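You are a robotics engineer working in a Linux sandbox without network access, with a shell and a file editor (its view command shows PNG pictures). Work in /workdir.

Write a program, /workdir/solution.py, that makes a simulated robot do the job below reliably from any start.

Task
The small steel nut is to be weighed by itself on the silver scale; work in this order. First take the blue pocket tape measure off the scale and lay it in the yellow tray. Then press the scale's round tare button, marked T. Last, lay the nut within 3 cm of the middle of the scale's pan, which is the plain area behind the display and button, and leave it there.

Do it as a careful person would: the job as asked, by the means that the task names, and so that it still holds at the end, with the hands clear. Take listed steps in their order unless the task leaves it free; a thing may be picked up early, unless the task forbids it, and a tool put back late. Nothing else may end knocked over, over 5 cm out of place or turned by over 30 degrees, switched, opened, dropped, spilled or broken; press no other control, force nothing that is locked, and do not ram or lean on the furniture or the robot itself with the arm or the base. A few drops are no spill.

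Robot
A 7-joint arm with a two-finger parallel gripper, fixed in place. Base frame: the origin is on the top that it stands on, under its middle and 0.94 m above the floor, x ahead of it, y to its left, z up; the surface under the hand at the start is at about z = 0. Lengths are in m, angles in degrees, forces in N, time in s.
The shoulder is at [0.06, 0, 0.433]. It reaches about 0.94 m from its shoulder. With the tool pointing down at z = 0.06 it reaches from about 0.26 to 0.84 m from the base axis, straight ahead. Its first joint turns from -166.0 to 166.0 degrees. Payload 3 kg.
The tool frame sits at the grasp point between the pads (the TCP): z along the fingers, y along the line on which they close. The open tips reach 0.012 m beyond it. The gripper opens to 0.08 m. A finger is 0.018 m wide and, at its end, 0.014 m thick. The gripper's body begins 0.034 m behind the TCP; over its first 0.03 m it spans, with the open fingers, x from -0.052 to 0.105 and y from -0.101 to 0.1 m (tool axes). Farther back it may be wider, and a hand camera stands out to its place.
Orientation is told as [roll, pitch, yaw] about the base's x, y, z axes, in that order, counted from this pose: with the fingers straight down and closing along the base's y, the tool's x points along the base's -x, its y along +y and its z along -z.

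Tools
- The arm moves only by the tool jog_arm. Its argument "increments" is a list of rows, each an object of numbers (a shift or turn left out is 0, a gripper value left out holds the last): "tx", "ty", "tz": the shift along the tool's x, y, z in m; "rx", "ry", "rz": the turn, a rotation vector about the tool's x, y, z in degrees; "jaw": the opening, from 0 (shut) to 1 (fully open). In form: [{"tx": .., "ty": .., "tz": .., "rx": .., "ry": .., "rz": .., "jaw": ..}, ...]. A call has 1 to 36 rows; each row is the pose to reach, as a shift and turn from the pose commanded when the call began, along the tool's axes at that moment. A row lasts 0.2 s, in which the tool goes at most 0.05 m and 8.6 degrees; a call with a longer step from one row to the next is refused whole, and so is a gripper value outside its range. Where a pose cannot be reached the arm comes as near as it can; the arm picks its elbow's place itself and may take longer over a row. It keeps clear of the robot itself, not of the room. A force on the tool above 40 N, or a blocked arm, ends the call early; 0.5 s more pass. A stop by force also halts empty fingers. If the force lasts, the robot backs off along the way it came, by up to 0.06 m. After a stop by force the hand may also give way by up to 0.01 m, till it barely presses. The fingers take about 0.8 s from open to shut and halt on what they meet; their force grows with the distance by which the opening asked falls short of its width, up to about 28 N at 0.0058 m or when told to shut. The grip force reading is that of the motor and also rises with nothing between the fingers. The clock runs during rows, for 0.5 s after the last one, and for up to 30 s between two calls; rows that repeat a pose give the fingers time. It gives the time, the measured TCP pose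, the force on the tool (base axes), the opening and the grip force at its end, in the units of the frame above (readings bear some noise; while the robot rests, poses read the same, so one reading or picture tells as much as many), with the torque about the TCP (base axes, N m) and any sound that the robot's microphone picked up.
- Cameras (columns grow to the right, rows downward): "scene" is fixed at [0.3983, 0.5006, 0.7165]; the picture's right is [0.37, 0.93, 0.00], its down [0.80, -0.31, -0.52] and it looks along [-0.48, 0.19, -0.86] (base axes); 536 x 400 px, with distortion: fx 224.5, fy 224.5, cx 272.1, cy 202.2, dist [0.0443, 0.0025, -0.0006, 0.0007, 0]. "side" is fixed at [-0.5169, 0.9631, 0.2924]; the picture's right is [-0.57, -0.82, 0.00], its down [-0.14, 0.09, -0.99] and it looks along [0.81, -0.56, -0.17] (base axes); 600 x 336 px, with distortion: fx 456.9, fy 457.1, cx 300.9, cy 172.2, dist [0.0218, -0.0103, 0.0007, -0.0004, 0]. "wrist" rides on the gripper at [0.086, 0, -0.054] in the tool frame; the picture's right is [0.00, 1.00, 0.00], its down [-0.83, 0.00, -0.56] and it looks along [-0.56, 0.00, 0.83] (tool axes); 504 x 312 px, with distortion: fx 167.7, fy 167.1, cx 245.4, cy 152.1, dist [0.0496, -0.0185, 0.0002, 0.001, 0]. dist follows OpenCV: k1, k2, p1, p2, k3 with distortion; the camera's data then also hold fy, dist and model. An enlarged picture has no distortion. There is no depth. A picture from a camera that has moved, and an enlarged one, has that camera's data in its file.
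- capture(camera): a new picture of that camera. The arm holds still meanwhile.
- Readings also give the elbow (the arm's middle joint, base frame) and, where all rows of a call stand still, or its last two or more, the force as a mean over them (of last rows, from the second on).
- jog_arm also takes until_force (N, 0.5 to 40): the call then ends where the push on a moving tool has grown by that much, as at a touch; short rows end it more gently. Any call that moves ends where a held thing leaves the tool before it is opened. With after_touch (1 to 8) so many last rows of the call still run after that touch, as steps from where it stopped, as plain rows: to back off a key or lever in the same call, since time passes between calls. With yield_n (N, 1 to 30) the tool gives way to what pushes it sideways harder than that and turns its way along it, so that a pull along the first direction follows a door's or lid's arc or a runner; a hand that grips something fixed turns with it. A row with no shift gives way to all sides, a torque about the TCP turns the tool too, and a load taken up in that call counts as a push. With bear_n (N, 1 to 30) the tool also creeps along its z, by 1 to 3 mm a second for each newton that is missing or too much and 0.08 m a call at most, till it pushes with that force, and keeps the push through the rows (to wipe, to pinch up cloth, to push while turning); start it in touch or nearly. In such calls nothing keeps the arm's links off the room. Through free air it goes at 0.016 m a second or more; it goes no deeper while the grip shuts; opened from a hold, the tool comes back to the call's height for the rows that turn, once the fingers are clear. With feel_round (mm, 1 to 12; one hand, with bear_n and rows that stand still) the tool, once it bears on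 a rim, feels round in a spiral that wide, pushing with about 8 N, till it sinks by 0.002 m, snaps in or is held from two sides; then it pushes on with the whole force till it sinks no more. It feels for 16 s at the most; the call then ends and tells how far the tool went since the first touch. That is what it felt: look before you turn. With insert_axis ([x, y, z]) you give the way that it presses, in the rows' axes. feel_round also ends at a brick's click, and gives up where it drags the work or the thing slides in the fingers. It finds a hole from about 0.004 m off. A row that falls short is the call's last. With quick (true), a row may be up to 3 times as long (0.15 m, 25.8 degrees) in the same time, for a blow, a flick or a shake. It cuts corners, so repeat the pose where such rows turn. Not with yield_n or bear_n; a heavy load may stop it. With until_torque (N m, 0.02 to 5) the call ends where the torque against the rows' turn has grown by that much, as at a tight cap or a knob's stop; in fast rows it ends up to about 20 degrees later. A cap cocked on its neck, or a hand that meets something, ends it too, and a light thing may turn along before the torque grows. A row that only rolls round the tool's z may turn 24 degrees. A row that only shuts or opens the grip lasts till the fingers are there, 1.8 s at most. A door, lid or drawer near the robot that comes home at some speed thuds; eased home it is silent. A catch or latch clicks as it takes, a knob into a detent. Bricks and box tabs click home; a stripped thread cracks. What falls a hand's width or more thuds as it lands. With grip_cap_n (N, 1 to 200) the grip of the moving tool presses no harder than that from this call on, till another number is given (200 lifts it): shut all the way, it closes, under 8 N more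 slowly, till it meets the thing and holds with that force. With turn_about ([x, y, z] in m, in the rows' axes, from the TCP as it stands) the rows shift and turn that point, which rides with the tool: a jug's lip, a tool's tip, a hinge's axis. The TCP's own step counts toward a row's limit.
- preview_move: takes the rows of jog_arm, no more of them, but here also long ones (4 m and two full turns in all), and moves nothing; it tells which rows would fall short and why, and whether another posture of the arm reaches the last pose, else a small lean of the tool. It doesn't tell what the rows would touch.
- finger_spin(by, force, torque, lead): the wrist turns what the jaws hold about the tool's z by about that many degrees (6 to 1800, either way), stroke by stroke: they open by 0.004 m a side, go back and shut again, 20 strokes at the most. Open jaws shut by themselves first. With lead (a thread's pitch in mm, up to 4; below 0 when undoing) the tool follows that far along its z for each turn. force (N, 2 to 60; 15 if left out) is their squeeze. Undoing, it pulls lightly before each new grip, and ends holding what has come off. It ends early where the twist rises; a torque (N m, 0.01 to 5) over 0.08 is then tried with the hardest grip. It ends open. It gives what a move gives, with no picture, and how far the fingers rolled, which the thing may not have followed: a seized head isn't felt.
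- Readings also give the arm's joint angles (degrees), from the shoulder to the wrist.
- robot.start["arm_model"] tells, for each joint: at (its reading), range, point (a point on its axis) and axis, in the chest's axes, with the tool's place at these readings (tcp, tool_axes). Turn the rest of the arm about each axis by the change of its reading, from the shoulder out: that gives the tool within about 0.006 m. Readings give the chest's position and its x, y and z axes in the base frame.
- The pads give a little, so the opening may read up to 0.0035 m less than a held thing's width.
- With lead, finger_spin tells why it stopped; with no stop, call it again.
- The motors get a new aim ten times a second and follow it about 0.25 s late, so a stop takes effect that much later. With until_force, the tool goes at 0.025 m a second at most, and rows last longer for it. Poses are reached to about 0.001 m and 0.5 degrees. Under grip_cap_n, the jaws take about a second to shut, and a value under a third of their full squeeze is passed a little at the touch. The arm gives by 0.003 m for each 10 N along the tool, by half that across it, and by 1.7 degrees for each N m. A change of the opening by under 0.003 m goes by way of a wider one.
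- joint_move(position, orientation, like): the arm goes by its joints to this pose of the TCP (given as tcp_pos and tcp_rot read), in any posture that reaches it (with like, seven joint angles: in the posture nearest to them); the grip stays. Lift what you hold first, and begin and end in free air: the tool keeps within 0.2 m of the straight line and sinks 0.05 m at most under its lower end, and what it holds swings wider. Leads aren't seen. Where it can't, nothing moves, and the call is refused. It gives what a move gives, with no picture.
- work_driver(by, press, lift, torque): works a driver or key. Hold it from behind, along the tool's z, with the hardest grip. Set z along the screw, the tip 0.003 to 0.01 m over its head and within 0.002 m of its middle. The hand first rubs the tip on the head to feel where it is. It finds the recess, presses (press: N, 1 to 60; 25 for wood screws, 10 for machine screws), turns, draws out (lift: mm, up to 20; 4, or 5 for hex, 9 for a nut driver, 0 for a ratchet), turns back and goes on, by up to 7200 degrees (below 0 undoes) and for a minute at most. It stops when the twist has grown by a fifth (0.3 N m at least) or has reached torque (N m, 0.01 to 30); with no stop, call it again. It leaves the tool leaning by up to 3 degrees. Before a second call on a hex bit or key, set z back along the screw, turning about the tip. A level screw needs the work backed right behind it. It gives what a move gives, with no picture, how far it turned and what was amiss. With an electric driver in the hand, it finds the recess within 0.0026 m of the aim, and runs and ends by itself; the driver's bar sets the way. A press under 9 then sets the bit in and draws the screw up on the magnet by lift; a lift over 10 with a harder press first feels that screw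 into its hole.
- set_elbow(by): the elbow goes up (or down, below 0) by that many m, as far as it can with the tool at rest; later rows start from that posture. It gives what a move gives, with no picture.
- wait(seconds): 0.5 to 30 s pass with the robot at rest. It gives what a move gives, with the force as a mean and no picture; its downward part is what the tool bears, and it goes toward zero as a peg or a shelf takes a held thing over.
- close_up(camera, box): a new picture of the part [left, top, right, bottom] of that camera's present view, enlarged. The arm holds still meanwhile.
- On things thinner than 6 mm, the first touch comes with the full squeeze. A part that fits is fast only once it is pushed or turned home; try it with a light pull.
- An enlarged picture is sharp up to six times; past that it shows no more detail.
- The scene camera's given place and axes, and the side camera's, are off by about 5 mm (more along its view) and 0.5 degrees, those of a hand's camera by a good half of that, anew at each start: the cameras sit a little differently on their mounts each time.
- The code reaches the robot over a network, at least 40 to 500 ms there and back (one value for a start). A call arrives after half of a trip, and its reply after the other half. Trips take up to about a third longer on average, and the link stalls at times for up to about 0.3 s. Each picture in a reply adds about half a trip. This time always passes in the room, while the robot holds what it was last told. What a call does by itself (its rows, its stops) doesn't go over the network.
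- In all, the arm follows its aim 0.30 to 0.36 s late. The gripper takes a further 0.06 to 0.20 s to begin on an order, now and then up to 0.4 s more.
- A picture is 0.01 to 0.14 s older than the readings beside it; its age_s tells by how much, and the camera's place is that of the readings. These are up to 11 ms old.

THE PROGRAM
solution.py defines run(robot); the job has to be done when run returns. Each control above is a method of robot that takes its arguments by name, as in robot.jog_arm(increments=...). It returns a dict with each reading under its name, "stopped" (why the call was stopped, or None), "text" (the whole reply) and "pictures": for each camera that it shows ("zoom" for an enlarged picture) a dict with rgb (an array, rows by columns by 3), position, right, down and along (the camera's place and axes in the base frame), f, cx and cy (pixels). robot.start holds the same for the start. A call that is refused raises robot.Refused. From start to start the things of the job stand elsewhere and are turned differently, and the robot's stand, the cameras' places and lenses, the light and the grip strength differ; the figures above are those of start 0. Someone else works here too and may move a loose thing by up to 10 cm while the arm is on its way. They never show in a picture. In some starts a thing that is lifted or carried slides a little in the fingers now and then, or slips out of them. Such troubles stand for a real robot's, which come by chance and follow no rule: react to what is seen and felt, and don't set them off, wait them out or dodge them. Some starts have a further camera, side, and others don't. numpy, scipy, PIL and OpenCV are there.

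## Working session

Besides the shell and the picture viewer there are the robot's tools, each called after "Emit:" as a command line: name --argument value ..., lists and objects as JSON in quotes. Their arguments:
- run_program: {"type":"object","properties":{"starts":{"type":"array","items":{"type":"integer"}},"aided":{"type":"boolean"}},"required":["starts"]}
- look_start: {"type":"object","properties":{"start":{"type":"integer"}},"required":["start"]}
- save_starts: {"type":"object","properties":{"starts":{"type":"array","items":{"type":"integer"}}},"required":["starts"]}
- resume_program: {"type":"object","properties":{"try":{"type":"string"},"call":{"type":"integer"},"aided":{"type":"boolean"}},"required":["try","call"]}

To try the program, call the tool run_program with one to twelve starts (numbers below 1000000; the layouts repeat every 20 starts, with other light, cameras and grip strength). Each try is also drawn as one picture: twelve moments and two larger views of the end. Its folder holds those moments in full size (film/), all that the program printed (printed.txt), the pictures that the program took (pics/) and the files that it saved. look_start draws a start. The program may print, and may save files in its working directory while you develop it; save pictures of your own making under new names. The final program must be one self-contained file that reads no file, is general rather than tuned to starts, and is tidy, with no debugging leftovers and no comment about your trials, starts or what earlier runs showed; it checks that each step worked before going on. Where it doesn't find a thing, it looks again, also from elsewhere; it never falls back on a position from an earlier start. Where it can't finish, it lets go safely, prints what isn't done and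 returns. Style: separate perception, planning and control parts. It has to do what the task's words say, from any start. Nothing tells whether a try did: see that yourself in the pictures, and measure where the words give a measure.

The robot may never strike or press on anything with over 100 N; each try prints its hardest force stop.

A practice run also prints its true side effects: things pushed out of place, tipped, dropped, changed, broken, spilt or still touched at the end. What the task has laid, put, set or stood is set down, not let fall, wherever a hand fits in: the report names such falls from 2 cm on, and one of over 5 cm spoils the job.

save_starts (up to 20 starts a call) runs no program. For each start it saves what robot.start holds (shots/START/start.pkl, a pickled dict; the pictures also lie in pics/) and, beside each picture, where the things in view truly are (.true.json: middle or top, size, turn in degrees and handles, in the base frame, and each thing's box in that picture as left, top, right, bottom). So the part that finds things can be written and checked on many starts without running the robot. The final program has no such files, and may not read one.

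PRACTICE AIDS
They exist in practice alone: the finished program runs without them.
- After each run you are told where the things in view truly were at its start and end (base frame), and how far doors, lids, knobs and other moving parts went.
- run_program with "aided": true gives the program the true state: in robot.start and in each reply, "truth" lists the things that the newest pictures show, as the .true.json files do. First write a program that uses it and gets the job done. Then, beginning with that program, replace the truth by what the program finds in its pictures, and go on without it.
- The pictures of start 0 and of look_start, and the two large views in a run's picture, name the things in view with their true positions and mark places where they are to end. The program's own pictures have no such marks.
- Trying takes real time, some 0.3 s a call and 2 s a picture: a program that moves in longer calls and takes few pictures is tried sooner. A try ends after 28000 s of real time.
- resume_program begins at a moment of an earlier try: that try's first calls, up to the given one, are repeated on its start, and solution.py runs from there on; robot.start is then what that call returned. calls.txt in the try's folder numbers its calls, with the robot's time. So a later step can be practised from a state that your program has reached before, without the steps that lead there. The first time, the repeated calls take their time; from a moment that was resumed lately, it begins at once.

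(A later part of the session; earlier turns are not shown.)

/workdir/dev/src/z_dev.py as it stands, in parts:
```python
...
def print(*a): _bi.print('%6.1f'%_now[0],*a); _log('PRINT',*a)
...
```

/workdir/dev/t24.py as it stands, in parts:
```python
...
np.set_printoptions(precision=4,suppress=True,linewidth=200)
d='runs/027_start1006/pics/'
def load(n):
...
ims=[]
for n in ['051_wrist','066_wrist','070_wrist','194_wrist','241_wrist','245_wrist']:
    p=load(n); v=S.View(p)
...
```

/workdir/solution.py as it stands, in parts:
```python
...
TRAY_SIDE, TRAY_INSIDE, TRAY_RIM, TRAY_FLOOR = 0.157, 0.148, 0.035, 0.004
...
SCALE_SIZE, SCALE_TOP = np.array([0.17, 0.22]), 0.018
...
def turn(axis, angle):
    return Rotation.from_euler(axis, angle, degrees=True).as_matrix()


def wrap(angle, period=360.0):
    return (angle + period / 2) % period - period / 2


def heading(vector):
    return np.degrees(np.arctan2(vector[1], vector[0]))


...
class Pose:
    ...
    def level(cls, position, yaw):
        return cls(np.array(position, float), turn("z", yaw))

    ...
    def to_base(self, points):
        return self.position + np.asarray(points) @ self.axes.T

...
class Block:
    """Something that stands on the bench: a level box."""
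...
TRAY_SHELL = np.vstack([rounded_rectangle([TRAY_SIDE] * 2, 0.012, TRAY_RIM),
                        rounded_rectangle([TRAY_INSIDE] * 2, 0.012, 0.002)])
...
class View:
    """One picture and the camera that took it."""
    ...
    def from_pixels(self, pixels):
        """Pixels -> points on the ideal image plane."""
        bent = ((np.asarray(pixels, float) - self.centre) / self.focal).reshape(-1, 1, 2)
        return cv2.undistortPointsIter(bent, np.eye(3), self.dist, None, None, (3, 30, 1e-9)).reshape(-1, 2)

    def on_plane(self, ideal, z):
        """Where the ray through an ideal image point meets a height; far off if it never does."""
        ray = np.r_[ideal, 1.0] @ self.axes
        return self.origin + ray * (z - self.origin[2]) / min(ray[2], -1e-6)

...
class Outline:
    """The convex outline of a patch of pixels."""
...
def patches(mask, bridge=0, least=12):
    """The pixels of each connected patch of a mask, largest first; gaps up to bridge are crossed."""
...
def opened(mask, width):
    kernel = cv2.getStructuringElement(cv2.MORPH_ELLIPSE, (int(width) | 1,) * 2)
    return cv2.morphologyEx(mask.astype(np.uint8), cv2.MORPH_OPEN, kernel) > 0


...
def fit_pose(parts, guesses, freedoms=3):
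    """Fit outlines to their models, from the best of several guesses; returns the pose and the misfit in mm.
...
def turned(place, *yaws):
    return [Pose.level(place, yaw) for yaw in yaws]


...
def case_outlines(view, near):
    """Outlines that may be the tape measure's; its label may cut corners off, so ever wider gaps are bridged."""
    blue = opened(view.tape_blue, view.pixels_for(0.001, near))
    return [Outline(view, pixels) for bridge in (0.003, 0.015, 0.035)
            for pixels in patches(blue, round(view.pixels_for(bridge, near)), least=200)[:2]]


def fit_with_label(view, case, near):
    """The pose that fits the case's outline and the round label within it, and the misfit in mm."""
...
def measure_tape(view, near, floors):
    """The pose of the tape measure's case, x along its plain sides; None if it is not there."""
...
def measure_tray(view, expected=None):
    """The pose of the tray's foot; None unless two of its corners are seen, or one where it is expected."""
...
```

View /workdir/dev/v/t24.png

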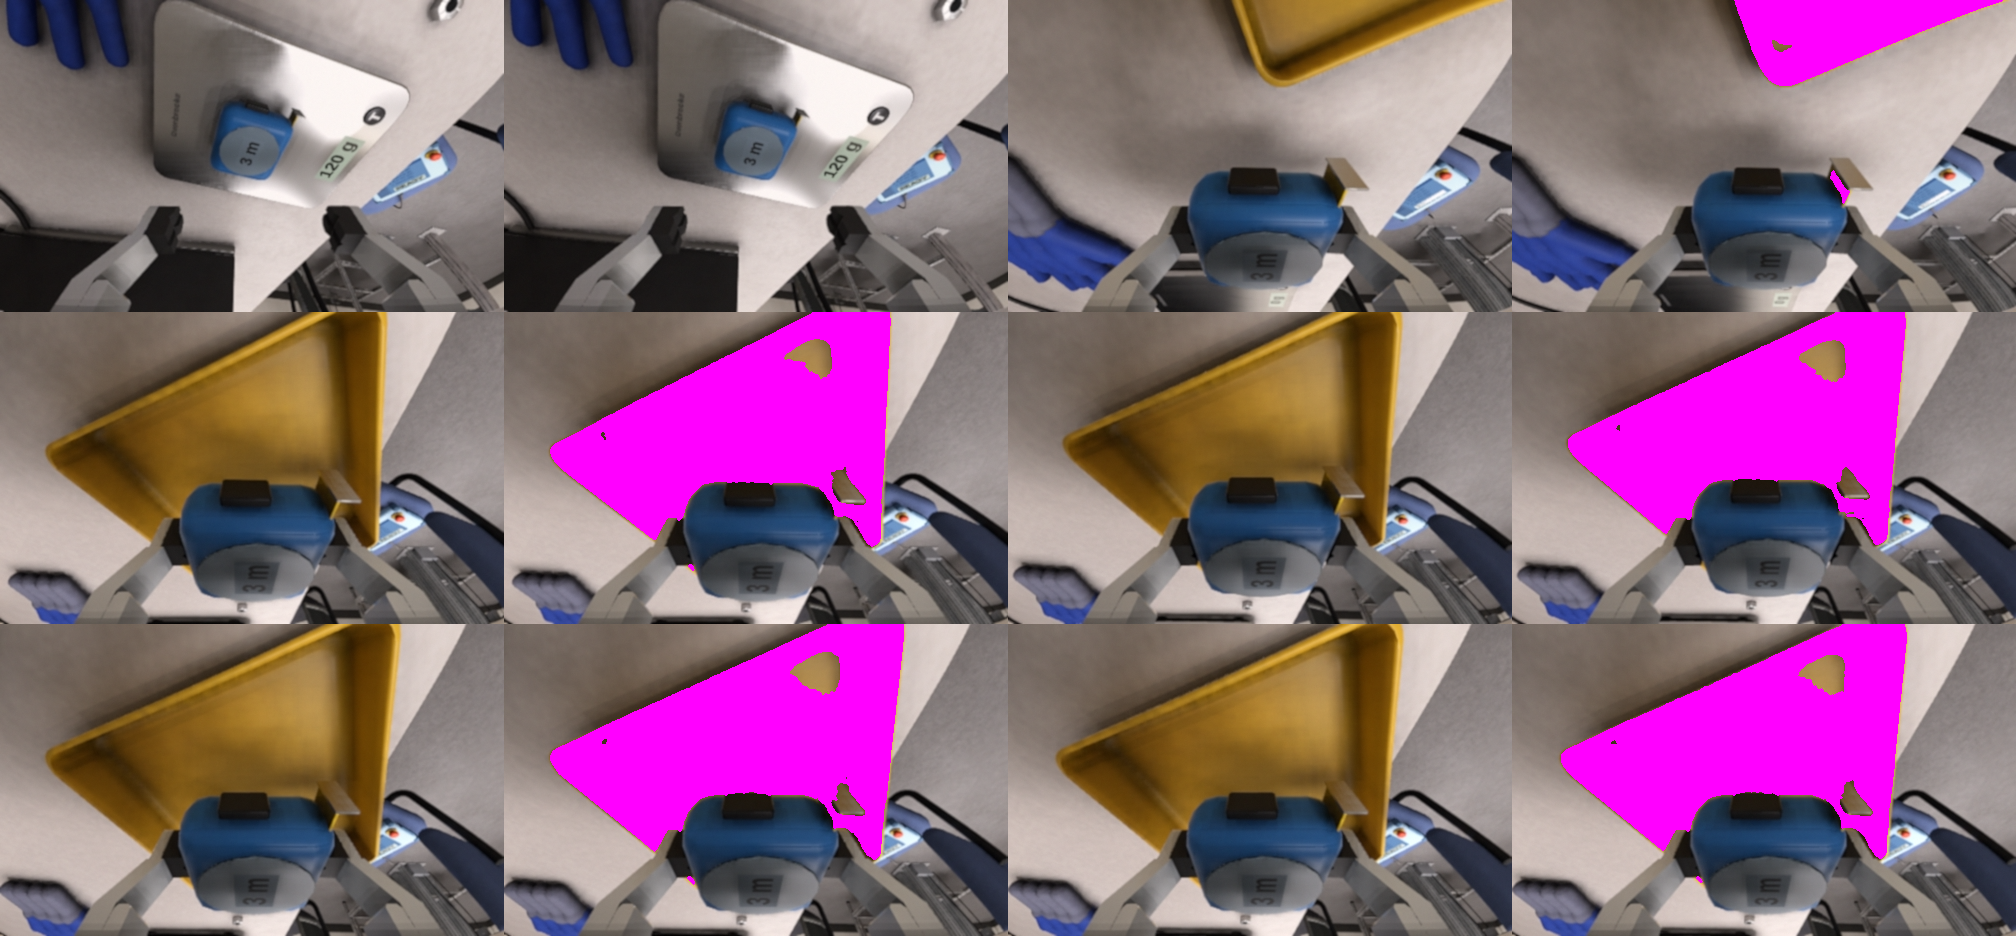

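```bash
cd /workdir && cat > dev/t25.py <<'EOF'
import sys, json, numpy as np, cv2
from PIL import Image
from itertools import product
sys.path.insert(0,'/workdir')
import solution as S
from solution import *
np.set_printoptions(precision=1,suppress=True,linewidth=220)
d='runs/027_start1006/pics/'
def load(n):
    j=json.load(open(d+n+'.json')); j['rgb']=np.array(Image.open(d+n+'.png').convert('RGB')); return j
true=Pose.level([0.036,0.459,0],-21)
for n in ['070_wrist','074_wrist','122_wrist','194_wrist','241_wrist','245_wrist','248_wrist']:
    p=load(n); view=S.View(p)
    print(n, S.measure_tray(view,true) is not None)
    for pixels in patches(opened(view.tray_yellow, 3), bridge=5, least=80)[:1]:
        outline = Outline(view, pixels)
        rim = np.float32([view.on_plane(ideal, TRAY_RIM)[:2] for ideal in view.from_pixels(outline.hull)])
        middle, size, yaw = cv2.minAreaRect(rim)
        box, slack = Pose.level([*middle, 0], yaw), (TRAY_SIDE - np.array(size)) / 2
        guesses = [Pose.level(box.to_base([*(slack * corner), 0]), yaw) for corner in product((-1, 1), repeat=2)]
        pose, _ = fit_pose([(outline, TRAY_SHELL)], guesses + turned(box.position, yaw + 30, yaw + 60))
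        misfit = outline.misfit(pose.to_base(TRAY_SHELL))
        print(' pose',pose.position*1000,round(wrap(pose.yaw+21,90),1),'size',np.array(size)*1000,'max',misfit.max().round(1),'frac',np.mean((np.abs(misfit) < 4) & ~outline.cut).round(2),'cut',outline.cut.mean().round(2))
        print('  ',misfit); print('  ',outline.cut.astype(int)); print('   true',outline.misfit(true.to_base(TRAY_SHELL)))
for n in ['001_scene','061_scene','071_scene','242_scene']:
    r=S.measure_tray(S.View(load(n))); print(n, r and (r.position*1000, wrap(r.yaw+21,90)))
for n in ['007_wrist','010_wrist','015_wrist','051_wrist','063_wrist','066_wrist']:
    r=S.measure_tray(S.View(load(n))); print(n, r and (r.position*1000, wrap(r.yaw+21,90)))
EOF
python3 dev/t25.py
```

```text
070_wrist False
 pose [ 19.6 447.7   0. ] 3.0 size [168.1 171.2] max 11.5 frac 0.29 cut 0.29
   [  0.6  -3.7  -1.5   0.5   2.6   4.6   6.5   8.2   9.7  10.8  11.5  -0.5 -14.9 -13.6  -7.7  -2.2   3.3   8.6   8.3   7.2   6.2   4.6   3.1   1.6  -0.2  -2.   -3.7  -5.4  -6.9  -8.3 -10.1 -11.1 -25.4   0.    0.    0.
   0.    0.    0.    0.    0.    0.    0.    0.    0.    0.    0.    2. ]
   [0 0 0 0 0 0 0 0 0 0 0 0 0 0 0 0 0 0 0 0 0 0 0 0 0 0 0 0 0 0 0 0 0 1 1 1 1 1 1 1 1 1 1 1 1 1 1 0]
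   true [ 16.8  10.    9.9   9.6   9.2   8.6   7.9   7.    6.    4.7   3.2  -6.5 -22.8 -22.  -16.2 -10.5  -4.7   1.1   3.3   4.6   6.    7.3   8.3   9.3  10.2  11.   11.3  11.4  11.4  11.3  11.   10.6  10.   15.1  14.8  13.1
  11.   15.8  20.8  24.3  27.3  29.8  31.9  32.5  32.2  31.4  30.1  27.1]
074_wrist False
 pose [ 20.  448.3   0. ] 2.7 size [168.1 171.3] max 11.2 frac 0.27 cut 0.31
   [  0.4  -2.9  -1.    1.    3.    5.    6.8   8.2   9.6  10.6  11.2  -0.7 -15.2 -14.   -8.1  -2.5   3.    8.2   9.1   7.6   6.6   5.1   3.4   1.8  -0.   -1.7  -3.3  -4.9  -6.4  -7.8  -9.6 -10.7 -22.4   0.    0.    0.
   0.    0.    0.    0.    0.    0.    0.    0.    0.    0.    0.    2.4]
   [0 0 0 0 0 0 0 0 0 0 0 0 0 0 0 0 0 0 0 0 0 0 0 0 0 0 0 0 0 0 0 0 0 1 1 1 1 1 1 1 1 1 1 1 1 1 1 1]
   true [ 16.   10.3  10.1   9.8   9.4   8.9   8.2   7.1   6.1   4.9   3.3  -6.6 -23.  -22.2 -16.3 -10.6  -4.7   0.9   3.7   4.7   6.    7.2   8.    8.8   9.5  10.4  10.9  11.1  11.2  11.   10.7  10.4   9.8  14.9  14.7  13.1
  11.   15.9  20.9  24.4  27.4  30.   32.1  32.7  32.5  31.7  30.4  27.2]
122_wrist False
 pose [ 19.1 447.5   0. ] 3.8 size [169.2 171.3] max 12.5 frac 0.23 cut 0.33
   [  1.8  -5.   -2.5  -0.2   2.1   4.5   6.6   8.4  10.1  11.5  12.5   0.1 -14.  -14.   -8.   -2.4   3.3   8.7   8.2   7.2   6.2   4.8   3.4   1.9   0.1  -1.5  -3.1  -4.6  -5.9  -7.2  -8.8  -9.9 -27.3   0.    0.    0.
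   0.    0.    0.    0.    0.    0.    0.    0.    0.    0.    0.    3.2]
   [1 0 0 0 0 0 0 0 0 0 0 0 0 0 0 0 0 0 0 0 0 0 0 0 0 0 0 0 0 0 0 0 0 1 1 1 1 1 1 1 1 1 1 1 1 1 1 1]
   true [ 20.1  10.3  10.4  10.1   9.6   9.1   8.4   7.3   6.2   5.    3.6  -5.7 -22.  -22.8 -17.  -11.3  -5.5   0.2   3.1   4.4   5.6   7.    7.9   8.7   9.3  10.3  10.7  10.9  11.   11.   10.9  10.5   9.8  14.7  13.9  11.9
   9.4  14.4  19.6  23.4  26.6  29.4  31.7  32.7  32.7  32.2  31.1  28.4]
194_wrist False
 pose [ 20.2 448.3   0. ] 2.1 size [168.1 170.8] max 10.7 frac 0.23 cut 0.29
   [  4.   -2.5  -0.8   1.2   3.    4.6   6.2   7.8   9.1  10.1  10.7   1.  -13.6 -15.5  -9.9  -4.5   0.9   6.2   9.4   8.4   7.2   6.    4.3   2.4   0.6  -1.   -2.8  -4.5  -6.2  -7.7  -9.5 -10.7 -11.8   0.    0.    0.
   0.    0.    0.    0.    0.    0.    0.    0.    0.    0.    0.    0.5]
   [0 0 0 0 0 0 0 0 0 0 0 0 0 0 0 0 0 0 0 0 0 0 0 0 0 0 0 0 0 0 0 0 0 1 1 1 1 1 1 1 1 1 1 1 1 1 1 0]
   true [ 23.6  10.3  10.    9.8   9.3   8.6   7.8   6.9   6.    4.7   3.4  -4.9 -21.3 -23.9 -18.3 -12.7  -6.9  -1.2   2.6   4.    5.2   6.8   7.7   8.5   9.1  10.4  11.   11.3  11.4  11.3  11.1  11.   10.5  14.9  15.2  14.4
  12.8  17.6  22.5  26.1  28.9  31.3  33.1  33.9  33.4  32.3  30.7  27.9]
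241_wrist False
 pose [ 19.6 447.5   0. ] 2.2 size [166.8 172. ] max 10.6 frac 0.23 cut 0.33
   [  3.8  -2.9  -0.8   1.1   2.9   4.7   6.4   8.1   9.5  10.3  10.6   1.  -13.8 -13.4  -8.   -2.9   2.3   7.2  10.2   8.5   6.9   5.6   3.8   2.    0.1  -2.   -4.   -6.1  -7.8  -9.2 -10.8 -12.3 -13.5   0.    0.    0.
   0.    0.    0.    0.    0.    0.    0.    0.    0.    0.    0.    0.3]
   [1 0 0 0 0 0 0 0 0 0 0 0 0 0 0 0 0 0 0 0 0 0 0 0 0 0 0 0 0 0 0 0 0 1 1 1 1 1 1 1 1 1 1 1 1 1 1 1]
   true [ 26.2  10.5  10.4  10.1   9.5   8.8   8.1   7.3   6.3   4.9   3.1  -5.1 -21.8 -22.  -16.5 -11.1  -5.6  -0.2   3.8   4.7   5.8   7.5   8.6   9.5  10.3  11.5  11.7  11.8  11.9  12.1  12.   11.6  10.8  15.3  15.3  14.3
  12.5  17.7  22.8  26.8  29.9  32.5  34.5  35.6  35.3  34.3  32.8  30.1]
245_wrist True
 pose [ 20.4 448.2   0. ] 2.0 size [165.8 171.1] max 9.9 frac 0.27 cut 0.27
   [  4.   -2.3  -0.4   1.3   2.9   4.6   6.2   7.7   9.    9.7   9.9   0.4 -14.5 -14.2  -8.8  -3.5   1.7   6.6   9.4   8.3   7.1   5.8   4.    2.2   0.3  -1.4  -3.3  -5.1  -6.7  -8.3 -10.1 -11.3 -12.4   0.    0.    0.
   0.    0.    0.    0.    0.    0.    0.    0.    0.    0.   -3.9   0.6]
   [0 0 0 0 0 0 0 0 0 0 0 0 0 0 0 0 0 0 0 0 0 0 0 0 0 0 0 0 0 0 0 0 0 1 1 1 1 1 1 1 1 1 1 1 1 1 0 0]
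   true [ 24.7  10.2  10.1   9.8   9.1   8.5   7.7   6.9   6.    4.5   2.8  -5.5 -22.2 -22.4 -16.8 -11.4  -5.8  -0.5   3.1   4.3   5.7   7.2   8.1   8.9   9.5  10.7  11.2  11.4  11.5  11.4  11.   10.9  10.3  14.4  15.4  15.4
  14.5  19.3  24.1  27.6  30.2  32.4  33.9  34.5  33.8  32.4  30.7  28.1]
248_wrist True
 pose [ 22.1 449.7   0. ] 1.5 size [159.7 170.9] max 8.9 frac 0.31 cut 0.0
   [  5.4  -0.8   0.6   2.    3.    3.9   4.9   5.5   5.9   5.7   5.2  -3.1 -18.9 -21.  -14.3  -7.8  -1.1   5.4   8.9   8.1   7.    6.    4.6   3.2   1.8   0.5  -1.3  -3.   -4.5  -6.   -7.3  -8.4  -8.4 -12.5 -19.1 -21.3
 -22.4 -21.2 -19.4 -17.9 -16.1 -13.8 -11.2  -8.1  -5.7  -2.9   0.2   3.2]
   [0 0 0 0 0 0 0 0 0 0 0 0 0 0 0 0 0 0 0 0 0 0 0 0 0 0 0 0 0 0 0 0 0 0 0 0 0 0 0 0 0 0 0 0 0 0 0 0]
   true [ 22.   10.    9.8   9.4   8.6   7.6   6.5   5.2   3.6   1.7  -0.6  -8.3 -25.7 -28.3 -21.6 -14.8  -7.8  -0.9   2.8   3.8   4.6   5.7   6.5   7.2   7.8   8.4   8.9   8.9   8.8   8.7   8.4   8.4   9.    9.4  12.   16.4
  18.5  21.5  24.3  26.1  27.5  28.7  29.5  29.7  29.1  28.4  27.4  25.5]
001_scene (array([ 49.9, 458.4,   0. ]), np.float64(-0.4014741659177048))
061_scene (array([ 21.1, 468.7,   0. ]), np.float64(-0.6717436158522787))
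071_scene (array([ 48.8, 457.4,   0. ]), np.float64(-0.9607684786375899))
242_scene (array([ 48.6, 457.4,   0. ]), np.float64(-1.080894438407654))
007_wrist None
010_wrist (array([ 30.3, 458.2,   0. ]), np.float64(1.4302942929987523))
015_wrist None
051_wrist None
063_wrist None
066_wrist None
```

```bash
cd /workdir && cat dev/src/c_plan.py dev/src/d_ctrl.py
```

```text
# -------------------------------------------------------------------- planning

WRIST_MIDDLE, WRIST_PLAY = 45.0, 150.0  # the hand's yaw, counted from its azimuth, stays within middle ± play
EASY_REACH = 0.77  # up to here the hand can point straight down
LEANS = (0, 8, 16, 24)  # leaning the fingers outward reaches farther
TRAVEL_HEIGHT, LOOKOUT_HEIGHT = 0.125, 0.36
TAPE_RELEASE_GAP, NUT_GAP = 0.076, 0.034


def hand(position, yaw, lean=0.0):
    """A pose with the fingers down; they and the hand camera look along the yaw, and lean that way."""
    return Pose(np.array(position, float), turn("z", yaw) @ turn("y", -lean) @ TOOL_DOWN)


def wrist_turn(pose):
    """How far from the middle of its range the wrist is turned in this pose."""
    return wrap(pose.yaw + 180 - azimuth(pose.position) - WRIST_MIDDLE)


def hand_yaw(pose):
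    """The hand's yaw, counted so that going from one yaw to another stays within the wrist's range."""
    return azimuth(pose.position) + WRIST_MIDDLE + wrist_turn(pose)


def outward(point):
    return turn("z", azimuth(point))[:, 0]


def at_radius(point, low, high):
    """The point moved toward or away from the shoulder, if need be, to a distance within these bounds."""
    radius = apart(point, SHOULDER)
    return point + outward(point) * (np.clip(radius, low, high) - radius)


def straight_path(start, end, step, turn_step=8.0):
    """Hand poses from after start up to end, at most step and turn_step apart."""
    yaws = np.array([hand_yaw(start), hand_yaw(end)])
    leans = np.array([Rotation.from_matrix(turn("z", -yaw) @ pose.axes @ TOOL_DOWN).as_rotvec(degrees=True)
                      for yaw, pose in zip(yaws, (start, end))])
    swing = np.hypot(yaws[1] - yaws[0], np.linalg.norm(leans[1] - leans[0]))
    count = int(np.ceil(max(np.linalg.norm(end.position - start.position) / step, swing / turn_step, 1)))
    path = []
    for share in np.arange(1, count + 1) / count:
        mix = np.array([1 - share, share])
        lean = Rotation.from_rotvec(mix @ leans, degrees=True).as_matrix()
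        path.append(Pose(mix @ [start.position, end.position], turn("z", mix @ yaws) @ lean @ TOOL_DOWN))
    return path


def path_through(start, waypoints, step, turn_step=8.0):
    legs = zip([start, *waypoints], waypoints)
    return [pose for a, b in legs for pose in straight_path(a, b, step, turn_step)]


def route(start, end, height=TRAVEL_HEIGHT):
    """Waypoints for the empty hand: up, across and down; straight there if it is a small correction."""
    if apart(start.position, end.position) < 0.03 and abs(hand_yaw(start) - hand_yaw(end)) < 10:
        return [end]
    height = max(height, start.position[2], end.position[2])
    return [start.at_height(height), end.at_height(height), end]


def lookout(place, swing=0.0, gaze=0.0):
    """A high pose near the robot from which the hand camera overlooks a place."""
    stand = at_radius(at_height(place, LOOKOUT_HEIGHT) - 0.2 * outward(place), 0.36, 0.5)
    stand[:2] = SHOULDER + turn("z", swing)[:2, :2] @ (stand[:2] - SHOULDER)
    return hand(stand, azimuth(stand) + gaze)


def scale_block(scale):
    return Block(Pose(scale.to_base(SCALE_MIDDLE), scale.axes), SCALE_SIZE / 2, SCALE_TOP)


def button_block(scale):
    """The space round the tare button, which the fingers keep out of unless they are to press it."""
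    return Block(Pose(scale.to_base(BUTTON_MIDDLE), scale.axes), np.full(2, BUTTON_RADIUS), SCALE_TOP + 0.006)


def tray_floor(tray):
    return Block(tray, np.full(2, TRAY_INSIDE / 2), TRAY_FLOOR)


def tray_walls(tray):
    sides = [Pose.level(tray.position, tray.yaw + quarter) for quarter in (0, 90, 180, 270)]
    half = np.array([(TRAY_SIDE - TRAY_INSIDE) / 4, TRAY_SIDE / 2])
    return [Block(side.shifted(side.axes[:, 0] * (TRAY_SIDE + TRAY_INSIDE) / 4), half, TRAY_RIM) for side in sides]


def tape_block(tape):
    return Block(Pose.level(tape.position, tape.yaw), TAPE_WITH_HOOK / 2, tape.to_base(TAPE_CASE)[:, 2].max())


def finger_points(gap):
    """Points on both fingers, which thicken toward the hand, in the tool frame."""
    points = []
    for z, x, side, share in product((FINGER_TIP, 0.0, -0.015, -0.03), (-0.5, 0, 0.5), (-1, 1), (0, 0.33, 0.67, 1)):
        thickness = FINGER_THICKNESS + 0.3 * (FINGER_TIP - z)
        points.append([x * FINGER_WIDTH, side * (gap / 2 + share * thickness), z])
    return np.array(points)


PALM_POINTS = np.array([*product(np.linspace(-0.052, 0.04, 5), np.linspace(-0.1, 0.1, 11), [-0.034]),
                        *product(np.linspace(0.05, 0.105, 5), np.linspace(-0.03, 0.03, 5), [-0.034])])


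def hand_clearance(pose, gap, blocks, floor):
    """The hand's distance from blocks and from the floor it works on, which only the fingers may near."""
    palm, fingers = pose.to_base(PALM_POINTS), pose.to_base(finger_points(gap))
    return min([palm[:, 2].min() - floor]
               + [block.clearance(np.vstack([palm, fingers])) for block in blocks if block.top > floor + 0.005])


def on_tip(point, yaw, lean):
    """The hand's pose with the lowest part of its fingertips at a point."""
    pose = hand(point, yaw, lean)
    return pose.shifted(-pose.axes @ [np.sign(lean) * FINGER_WIDTH / 4, 0, FINGER_TIP])


def leans_for(point, yaw):
    """The leans worth trying: none nearby, and outward ones far from the shoulder."""
    if apart(point, SHOULDER) < EASY_REACH - 0.02:
        return [0]
    return [lean * np.sign(np.cos(np.radians(yaw - azimuth(point)))) for lean in LEANS]


def ranked(options):
    """The poses of (pose, clearance, cost) options that the wrist allows, roomy and cheap ones first."""
    scored = [(cost + 1000 * max(0.0, 0.006 - room), pose) for pose, room, cost in options
              if room > -0.001 and abs(wrist_turn(pose)) < WRIST_PLAY]
    return [pose for _, pose in sorted(scored, key=lambda entry: entry[0])]


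def untried_first(poses, tried):
    """The poses, with those last that are like ones tried in vain."""
    def alike(a, b):
        return apart(a.position, b.position) < 0.015 and abs(wrap(a.yaw - b.yaw, 180)) < 20

    return sorted(poses, key=lambda pose: sum(alike(pose, other) for other in tried))


def tape_grasps(tape, floor, blocks):
    """Hand poses that take the tape measure: by its two plain sides if possible, by its faces if it stands."""
    if tape.tilt < 55:
        facing, quarters, rises = tape.yaw, (0, 90, 180, 270), (0.003, 0.01)
    else:
        facing, quarters, rises = heading(tape.axes[:, 2]) + 90, (0, 180), (0.024,)
    options = []
    for quarter, shift, rise in product(quarters, (0, -0.008, 0.008), rises):
        yaw = facing + quarter
        point = tape.position + turn("z", yaw) @ [shift, 0, rise]
        for lean in leans_for(point, yaw):
            pose = hand(point, yaw, lean)
            cost = (3 * (quarter % 180 > 0) + abs(wrap(yaw - azimuth(point))) / 180
                    + 50 * abs(shift) + 100 * rise + abs(lean) / 8)
            options.append((pose, hand_clearance(pose, JAW_SPAN, blocks, floor), cost))
    return ranked(options)


def push_off_prop(tape, blocks):
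    """Where the shut fingers begin and end the push that slides the tape measure off what props it up."""
    downhill = turn("z", heading(tape.axes[:, 2] * tape.axes[2, 2]))[:, 0]
    ends = [tape.position - far * downhill for far in (0.07, 0.012)]
    height = highest_between(*ends, blocks) + 0.007
    return [on_tip(at_height(end, height), azimuth(end), 0) for end in ends]


def nut_grasps(nut, floor, blocks):
    """Hand poses that take the nut, the fingertips on what it lies on: by two flats, or else along a wall."""
    yaws = [nut.yaw + sixth for sixth in range(0, 360, 60)]
    yaws += [block.pose.yaw + quarter for block in blocks if 0 < block.beside(nut.position) < 0.03
             for quarter in range(0, 360, 90)]
    options = []
    for yaw, shift in product(yaws, (0, -0.003, 0.003, -0.006, 0.006)):
        point = at_height(nut.position, floor) + turn("z", yaw) @ [shift, 0, 0]
        for lean in leans_for(point, yaw):
            pose = on_tip(point, yaw, lean)
            cost = (abs(wrap(yaw - nut.yaw, 60)) / 10 + abs(wrap(yaw - azimuth(point))) / 90
                    + 400 * abs(shift) + abs(lean) / 8)
            options.append((pose, hand_clearance(pose, NUT_GAP, blocks, floor), cost))
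    return ranked(options)


def button_touches(scale):
    """Hand poses in which the shut fingertips just touch the tare button."""
    button, yaw = scale.to_base(BUTTON_MIDDLE), azimuth(scale.position)
    return [on_tip(button, yaw, lean) for lean in leans_for(button, yaw)]


@dataclass
class Hold:
    """A thing in the fingers: the hand's pose and the thing's at one moment, and its lowest point then."""
    name: str
    hand: Pose
    thing: Pose
    bottom: float

    def placing(self, foot, swing):
        """The hand's pose, turned by swing, that sets the thing's bottom down with its middle over foot."""
        spin = turn("z", swing)
        offset = self.hand.position - at_height(self.thing.position, self.bottom)
        return Pose(foot + spin @ offset, spin @ self.hand.axes)

    def carried(self, pose):
        """The thing's pose when the hand is at this one."""
        axes = pose.axes @ self.hand.axes.T @ self.thing.axes
        return Pose(pose.to_base(self.hand.to_local(self.thing.position)), axes)

    def height_for(self, bottom):
        """The hand's height when the thing's lowest point is at this one."""
        return self.hand.position[2] + bottom - self.bottom

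    def sagged(self, depth):
        return replace(self, thing=self.thing.shifted(-depth * UP), bottom=self.bottom - depth)


def tape_placings(hold, tray, present):
    """Hand poses that set the held tape measure on the tray's floor, clear of the walls."""
    walls = tray_walls(tray)
    outline = rounded_rectangle(TAPE_WITH_HOOK, 0.005, 0.0)
    away = heading(outward(tray.position))
    shifts = [np.zeros(3)] + [turn("z", away + side)[:, 0] * far for far in (0.014, 0.026) for side in (0, -40, 40)]
    options = []
    for shift, swing in product(shifts, range(-180, 180, 20)):
        pose = hold.placing(at_height(tray.position, TRAY_FLOOR) + shift, present.yaw - hold.hand.yaw + swing)
        case = hold.carried(pose).to_base(outline)
        room = min(hand_clearance(pose, TAPE_RELEASE_GAP, walls, TRAY_FLOOR), *(wall.clearance(case) for wall in walls))
        if room > 0.004:
            options.append((pose, room, abs(hand_yaw(pose) - hand_yaw(present)) / 100 + 60 * np.linalg.norm(shift)))
    return ranked(options)


def drawn_clear(hold, blocks):
    """The hand's pose with the held nut drawn out from under the edge of any block beside it."""
    def merit(shift):
        rooms = [block.beside(hold.thing.position + shift) for block in blocks if block.top > hold.bottom + 0.005]
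        return min([NUT_CORNERS, *rooms]) - 0.1 * np.linalg.norm(shift)

    return hold.hand.shifted(max([np.zeros(3), *ring(16, 0.006), *ring(16, 0.012)], key=merit) + 0.001 * UP)


def nut_placings(hold, scale):
    """Hand poses that set the held nut on the middle of the pan, or a little short of it if that is far off."""
    middle = scale.to_base(PAN_MIDDLE)
    swing = azimuth(middle) - hand_yaw(hold.hand)
    swings = (swing + 180, swing) if hold.hand.axes[2, 0] > 0.05 else (swing,)
    return [hold.placing(middle - outward(middle) * short, turned) for short in (0, 0.006, 0.012) for turned in swings]


def carry_route(start, end, height):
    """Waypoints at one height to above the end; any turning is over by half way."""
    halfway = Pose(at_height((start.position + end.position) / 2, height), end.axes)
    turning = [halfway] if abs(hand_yaw(start) - hand_yaw(end)) > 30 else []
    return [start.at_height(height), *turning, end.at_height(height)]


def short_of_tray(path, tray):
    """The poses of a path at which the held tape measure is still clear of the tray's walls."""
    return [pose for pose in path if tray_floor(tray).beside(pose.position) > TAPE_SIZE[0]]


def highest_between(start, end, blocks):
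    """The top of the highest block that the fingers pass on a straight way."""
    way = np.linspace(start, end, 30)
    return max([block.top for block in blocks if block.beside(way).min() < 0.04], default=0.0)


# --------------------------------------------------------------------- control

# Joint angles that lead the forearm out from behind the robot's mast, ending with the hand ahead.
ROUND_THE_MAST = [[48, -50, 65, 116, 39, 78, 78], [89, -54, 45, 119, 33, 108, 75], [102, -54, 29, 104, 33, 120, 38],
                  [108, -58, 7, 95, 29, 123, 6], [94, -56, -5, 97, 17, 107, -16], [78, -32, -3, 110, 9, 82, -16],
                  [60, -5, 0, 125, 0, 60, 10]]


class Mishap(Exception):
    """An attempt went wrong; another one may work."""


class GiveUp(Exception):
    """The job cannot be finished."""


class Arm:
    """Moves the hand through poses given in the base frame, and keeps its latest readings."""

    def __init__(self, robot):
        self.robot = robot
        self.note(robot.start)

    def note(self, reply):
        axes = Rotation.from_euler("xyz", reply["tcp_rot"], degrees=True).as_matrix() @ TOOL_DOWN
        self.pose = Pose(np.array(reply["tcp_pos"], float), axes)
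        self.gap = reply["finger_gap"]
        self.joints = reply["joint angles"]
        self.stopped = reply["stopped"]

    def rows(self, path):
        rows, spin = [], np.zeros(3)
        for pose in path:
            short = Rotation.from_matrix(self.pose.axes.T @ pose.axes).as_rotvec(degrees=True)
            long = short * (1 - 360 / max(np.linalg.norm(short), 1e-6))
            spin = min(short, long, key=lambda way: np.linalg.norm(way - spin))
            values = map(float, np.r_[self.pose.to_local(pose.position), spin])
            rows.append(dict(zip(("tx", "ty", "tz", "rx", "ry", "rz"), values)))
        return rows

    def can_pass(self, waypoints):
        """Whether the arm reaches all along this way, and a little beyond its end."""
        end = waypoints[-1]
        beyond = end.shifted(0.004 * (outward(end.position) - UP))
        rows = self.rows(path_through(self.pose, [*waypoints, beyond], step=0.2, turn_step=45))
        return "fall short" not in self.robot.preview_move(increments=rows)["text"]

    def follow(self, path, **guard):
        """Go along a path; returns False if the robot stopped on the way."""
        most = 34 if abs(hand_yaw(path[-1]) - hand_yaw(self.pose)) < 160 else 20
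        for first in range(0, len(path), most):
            rows = self.rows(path[first:first + most])
            self.note(self.robot.jog_arm(increments=rows + rows[-1:] * 2, **guard))
            if self.stopped:
                return False
        return True

    def move(self, waypoints, step=0.04, tolerance=0.012):
        """Go through free air, and make sure of having arrived."""
        if not self.follow(path_through(self.pose, waypoints, step)):
            raise Mishap(f"a move was {self.stopped}")
        if np.linalg.norm(self.pose.position - waypoints[-1].position) > tolerance:
            raise Mishap("the arm did not get where it was sent")

    def rise(self, height):
        if self.pose.position[2] < height - 0.002:
            self.follow(straight_path(self.pose, self.pose.at_height(height), 0.02))

    def lower(self, target, beyond, force):
        """Go down to a pose and up to beyond past it, slowly near it; returns whether something was touched."""
        near = target.shifted(0.006 * UP)
        path = straight_path(self.pose, near, 0.0025) + straight_path(near, target.shifted(-beyond * UP), 0.001)
        return not self.follow(path, until_force=force)

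    def press(self, force):
        """Bear down with a force for two seconds; returns whether a click was heard."""
        reply = self.robot.jog_arm(increments=[{"tz": 0.0}] * 10, bear_n=force)
        self.note(reply)
        return "click" in str(reply.get("heard"))

    def set_gap(self, gap):
        self.note(self.robot.jog_arm(increments=[{"jaw": min(1.0, gap / JAW_SPAN)}]))

    def pose_at(self, joints):
        """The hand's pose at these joint angles."""
        model = self.robot.start["arm_model"]
        moved = Pose(np.zeros(3), np.eye(3))
        for point, axis, at, angle in zip(model["point"], model["axis"], model["at"], joints):
            spin = Rotation.from_rotvec(np.array(axis) * (angle - at), degrees=True).as_matrix()
            moved = Pose(moved.to_base(point - spin @ point), moved.axes @ spin)
        return Pose(moved.to_base(model["tcp"]) + self.robot.start["chest position"],
                    moved.axes @ np.transpose(model["tool_axes"]))

    def swing(self, pose, joints):
        """Go by the joints to a pose, in the posture nearest to these angles; returns whether that was possible."""
        angles = Rotation.from_matrix(pose.axes @ TOOL_DOWN).as_euler("xyz", degrees=True)
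        try:
            self.note(self.robot.joint_move(position=pose.position.tolist(), orientation=angles.tolist(),
                                            like=[float(angle) for angle in joints]))
        except self.robot.Refused:
            return False
        return not self.stopped

    def unfold(self, pose):
        """Go to a high pose with the elbow up and the wrist near its middle, from whatever posture."""
        facing = azimuth(pose.position)
        upright = [facing, 0, 0, 120, 0, 60, facing - hand_yaw(pose)]
        self.rise(pose.position[2])
        if self.swing(pose, upright):
            return
        leaning_back = self.joints[1] < -25
        for joints in ROUND_THE_MAST if leaning_back else ROUND_THE_MAST[-1:]:
            self.swing(self.pose_at(joints), joints)
        if not self.swing(pose, upright):
            raise GiveUp("the arm finds no way into a working posture")


class Cameras:
    """Takes pictures; those of the hand camera are corrected by the error of its mount."""

    def __init__(self, robot, arm):
        self.robot, self.arm = robot, arm
        self.first_pose = arm.pose
        self.mount_error = np.zeros(3)

    def view_of(self, camera, reply):
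        correction = self.arm.pose.axes @ self.mount_error if camera == "wrist" else 0.0
        return View(next(iter(reply["pictures"].values())), correction)

    def look(self, camera):
        return self.view_of(camera, self.robot.capture(camera=camera))

    def look_closely(self, camera, point, span):
        """An enlarged picture that shows at least span round a point."""
        whole = View(self.robot.start["pictures"][camera])
        if camera == "wrist":
            point = self.first_pose.to_base(self.arm.pose.to_local(point))
        share = max(whole.pixels_for(span, point) / whole.size[1], 1 / 6)
        if share > 0.9:
            return self.look(camera)
        half = whole.size * share / 2
        middle = np.clip(whole.to_pixels(point), half, whole.size - half)
        box = [int(round(edge)) for edge in np.r_[middle - half, middle + half]]
        return self.view_of(camera, self.robot.close_up(camera=camera, box=box))
```

```bash
cd /workdir && cat > dev/t26.py <<'EOF'
import sys, json, numpy as np, cv2, glob, os
from PIL import Image
sys.path.insert(0,'/workdir')
import solution as S
from solution import *
np.set_printoptions(precision=1,suppress=True,linewidth=220)
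d='runs/027_start1006/pics/'
def load(n):
    j=json.load(open(d+n+'.json')); j['rgb']=np.array(Image.open(d+n+'.png').convert('RGB')); return j
scale=Pose.level([0,0,0],0)
floor=Block(Pose.level([0.396,0.693,0],-135),SCALE_SIZE/2,SCALE_TOP)
true=np.array([0.405,0.679,0.033])
for f in sorted(glob.glob(d+'*zoom.json'))[:24]:
    n=os.path.basename(f)[:-5]; p=load(n); v=View(p)
    if v.origin[2]>0.3: continue
    t=measure_tape(v,true,[floor])
    cs=case_outlines(v,true)
    raw=fit_with_label(v,cs[0],true) if cs else (None,0)
    yaw=heading(v.axes[2])
    print(n,'cam',v.origin*1000,'yaw %.0f'%yaw, None if t is None else (turn('z',-yaw)@(t.position-true)*1000, round(t.tilt,1)), '| raw', None if raw[0] is None else (turn('z',-yaw)@(raw[0].position-true)*1000, round(raw[0].tilt,1), round(raw[1],2)))
EOF
python3 dev/t26.py; grep -h mount_error runs/*/log.txt | awk '{$1="";print}' | head -150 | tail -60; grep -h -A3 '"yellow tray"' shots/6/*.true.json 2>/dev/null | head
```

```text
020_zoom cam [361.2 604.3 176.2] yaw 64 (array([2.2, 2.5, 0. ]), np.float64(0.0)) | raw (array([-2.4,  2.7,  6.7]), np.float64(1.3), 0.18)
023_zoom cam [422.9 597.1 176.4] yaw 104 (array([-4.6,  2.1,  8.1]), np.float64(0.9)) | raw (array([-4.6,  2.1,  8.1]), np.float64(0.9), 0.19)
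025_zoom cam [323.3 638.6 176.9] yaw 23 (array([ 3.3,  4.3, -0. ]), np.float64(0.0)) | raw (array([-1.5,  3.8,  6.6]), np.float64(1.1), 0.16)
028_zoom cam [365.3 607.  176.9] yaw 63 (array([ 2.1,  2.6, -0. ]), np.float64(0.0)) | raw (array([-2.7,  2.6,  7.2]), np.float64(0.9), 0.19)
031_zoom cam [363.8 603.7 175.6] yaw 64 (array([2.2, 2.4, 0. ]), np.float64(0.0)) | raw (array([-2.5,  2.5,  6.9]), np.float64(1.2), 0.19)
033_zoom cam [422.7 596.7 177.4] yaw 103 (array([-4.6,  2.1,  8. ]), np.float64(0.8)) | raw (array([-4.6,  2.1,  8. ]), np.float64(0.8), 0.19)
036_zoom cam [322.7 638.7 175.8] yaw 24 (array([ 3.2,  4.2, -0. ]), np.float64(0.0)) | raw (array([-1.7,  3.8,  6.7]), np.float64(1.0), 0.15)
038_zoom cam [365.3 606.5 177.3] yaw 63 (array([ 2.1,  2.4, -0. ]), np.float64(0.0)) | raw (array([-2.5,  2.4,  7. ]), np.float64(1.1), 0.17)
041_zoom cam [363.  603.7 177.3] yaw 63 (array([ 2.4,  2.4, -0. ]), np.float64(0.0)) | raw (array([-2.4,  2.5,  6.9]), np.float64(1.4), 0.18)
043_zoom cam [423.1 598.1 175. ] yaw 103 (array([ 0.7,  2.2, -0. ]), np.float64(0.0)) | raw (array([-4.3,  2.1,  7.7]), np.float64(0.9), 0.18)
046_zoom cam [321.9 643.5 177.5] yaw 24 (array([ 3.4,  4.1, -0. ]), np.float64(0.0)) | raw (array([-1.4,  3.9,  6.6]), np.float64(1.2), 0.17)
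049_zoom cam [366.1 602.5 175.4] yaw 63 (array([ 2.4,  3. , -0. ]), np.float64(0.0)) | raw (array([-2.4,  2.8,  6.9]), np.float64(1.3), 0.19)
054_zoom cam [346.5 615.4 176.9] yaw 47 (array([ 2.7,  3.2, -0. ]), np.float64(0.0)) | raw (array([-1.8,  3. ,  6.5]), np.float64(1.2), 0.15)
057_zoom cam [346.5 616.8 127.2] yaw 46 (array([ 5.8,  3.8, -0. ]), np.float64(0.0)) | raw (array([-1.2,  1. ,  4. ]), np.float64(4.4), 1.12)
103_zoom cam [364.9 601.4 177.4] yaw 63 (array([ 2.6,  1.3, -0. ]), np.float64(0.0)) | raw (array([-2.1,  1.2,  6.8]), np.float64(1.1), 0.16)
107_zoom cam [349.6 614.3 176. ] yaw 47 (array([ 3.1,  2.1, -0. ]), np.float64(0.0)) | raw (array([-1.6,  1.8,  6.8]), np.float64(0.9), 0.16)
110_zoom cam [346.7 615.1 126.8] yaw 46 (array([6.7, 2.6, 0. ]), np.float64(0.0)) | raw (array([-0.1, -0.3,  3.9]), np.float64(4.4), 1.23)
154_zoom cam [368.8 601.2 176.5] yaw 63 (array([ 3.7,  2. , -0. ]), np.float64(0.0)) | raw (array([-1. ,  1.7,  6.8]), np.float64(1.1), 0.2)
 mount_error (array([-0.0013, -0.0019, 0. ]), 0.0001066539091703067)
 mount_error (array([-0.001, 0.001, 0. ]), 0.00011272375032117532)
 mount_error (array([0.0015, 0.0004, 0. ]), 0.00010052280846861716)
 mount_error (array([-0.0041, 0.0017, 0. ]), 5.0025290428745706e-05)
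 mount_error (array([0.0024, 0.0015, 0. ]), 0.00017738940147793425)
 mount_error (array([ 0.0007, -0.0004, 0. ]), 0.00015157634654805463)
 mount_error (array([ 0.0019, -0.0015, 0. ]), 7.263523133926864e-05)
 mount_error (array([-0.0009, 0.0015, 0. ]), 3.19527330094882e-05)
 mount_error (array([0.0022, 0.0018, 0. ]), 2.0508616158876336e-05)
 mount_error (array([-0.0012, 0.0035, 0. ]), 7.667858776960745e-05)
 mount_error (array([0.0075, 0.0014, 0. ]), 7.686959856917364e-05)
 mount_error (array([ 0. , -0.001, 0. ]), 8.366754634331341e-05)
 mount_error (array([ 0.003 , -0.0014, 0. ]), 8.466902943649046e-05)
 mount_error (array([ 0.0016, -0.0017, 0. ]), 0.0001902428605213835)
 mount_error (array([-0.0011, -0.0021, 0. ]), 9.230884619704227e-05)
 mount_error (array([ 0.0036, -0.0022, 0. ]), 0.00021475503140855334)
 mount_error (array([ 0.0026, -0.0009, 0. ]), 0.00014606951018969472)
 mount_error (array([ 0.0026, -0.0008, 0. ]), 0.00020271870020166505)
 mount_error (array([ 0.0004, -0.0004, 0. ]), 0.00014320298501069306)
 mount_error (array([ 0.0028, -0.0003, 0. ]), 0.00010024962014748562)
 mount_error (array([ 0.0017, -0.0014, 0. ]), 7.803012424467681e-05)
 mount_error (array([-0.0021, -0.0016, 0. ]), 0.00017419822249820083)
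 mount_error (array([0.0011, 0.0039, 0. ]), 5.2722635338620094e-05)
 mount_error (array([ 0.0021, -0.0025, 0. ]), 0.00012751861976573187)
 mount_error (array([-0.0006, -0.0033, 0. ]), 0.00018206164475254027)
 mount_error (array([0. , 0.0017, 0. ]), 0.00016998600187734247)
 mount_error (array([ 0.0003, -0.0006, 0. ]), 7.165115880991557e-05)
 mount_error (array([0.0032, 0. , 0. ]), 0.00018270178126833514)
 mount_error (array([ 0.002 , -0.0015, 0. ]), 0.00011738486730392128)
 mount_error (array([-0.0023, -0.0011, 0. ]), 5.563839694300299e-05)
 mount_error (array([ 0.0023, -0.0024, 0. ]), 0.0001766260625332694)
 mount_error (array([-0.0004, -0.0033, 0. ]), 4.741095431037845e-05)
 mount_error (array([ 0.002 , -0.0016, 0. ]), 0.00012573813705732406)
 mount_error (array([ 0.0022, -0.0022, 0. ]), 0.00010211887566802247)
 mount_error (array([-0.0001, -0.0018, 0. ]), 0.00020246413598246082)
 mount_error (array([-0.0004, -0.0002, 0. ]), 0.00017313335350621628)
 mount_error (array([ 0.0028, -0.002 , 0. ]), 0.0002835758920266551)
 mount_error (array([ 0.0015, -0.0038, 0. ]), 0.0001108741804224378)
 mount_error (array([ 0.001 , -0.0011, 0. ]), 0.0001876167539670015)
 mount_error (array([ 0.0056, -0.0002, 0. ]), 6.42799628353119e-05)
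 mount_error (array([ 0.0017, -0.0014, 0. ]), 3.779919505375595e-05)
 mount_error (array([ 0.0021, -0.002 , 0. ]), 0.00012011913596765567)
 mount_error (array([ 0.003 , -0.0022, 0. ]), 0.00022316303560704354)
 mount_error (array([ 0.0011, -0.0012, 0. ]), 3.0085765849230395e-05)
 mount_error (array([0.0018, 0.0043, 0. ]), 0.00010199664096946504)
 mount_error (array([-0.0021, 0.0007, 0. ]), 0.0001784390811129799)
 mount_error (array([ 0.0014, -0.0014, 0. ]), 0.00015266121503465513)
 mount_error (array([0.0019, 0.0002, 0. ]), 0.00016420609218359417)
 mount_error (array([0.0039, 0.0039, 0. ]), 0.00010220313581016383)
 mount_error (array([ 0.0021, -0.0008, 0. ]), 0.00017692115373396655)
 mount_error (array([0.0002, 0.0023, 0. ]), 0.0002365432121478328)
 mount_error (array([ 0.0033, -0.0009, 0. ]), 4.7272215783711324e-05)
 mount_error (array([-0.0006, -0.0006, 0. ]), 0.00013301384607589117)
 mount_error (array([0.0011, 0.0009, 0. ]), 7.780988464900496e-05)
 mount_error (array([-0.0002, -0.0022, 0. ]), 0.00014735494354745082)
 mount_error (array([-0.0005, -0.0022, 0. ]), 0.00010344284088492639)
 mount_error (array([ 0.0008, -0.0037, 0. ]), 0.00014223345403557852)
 mount_error (array([0.0021, 0.0002, 0. ]), 0.00019970253790324577)
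 mount_error (array([ 0.0014, -0.0005, 0. ]), 5.515683574813801e-05)
 mount_error (array([-0.0008, 0.002 , 0. ]), 0.00011515205157824893)
```

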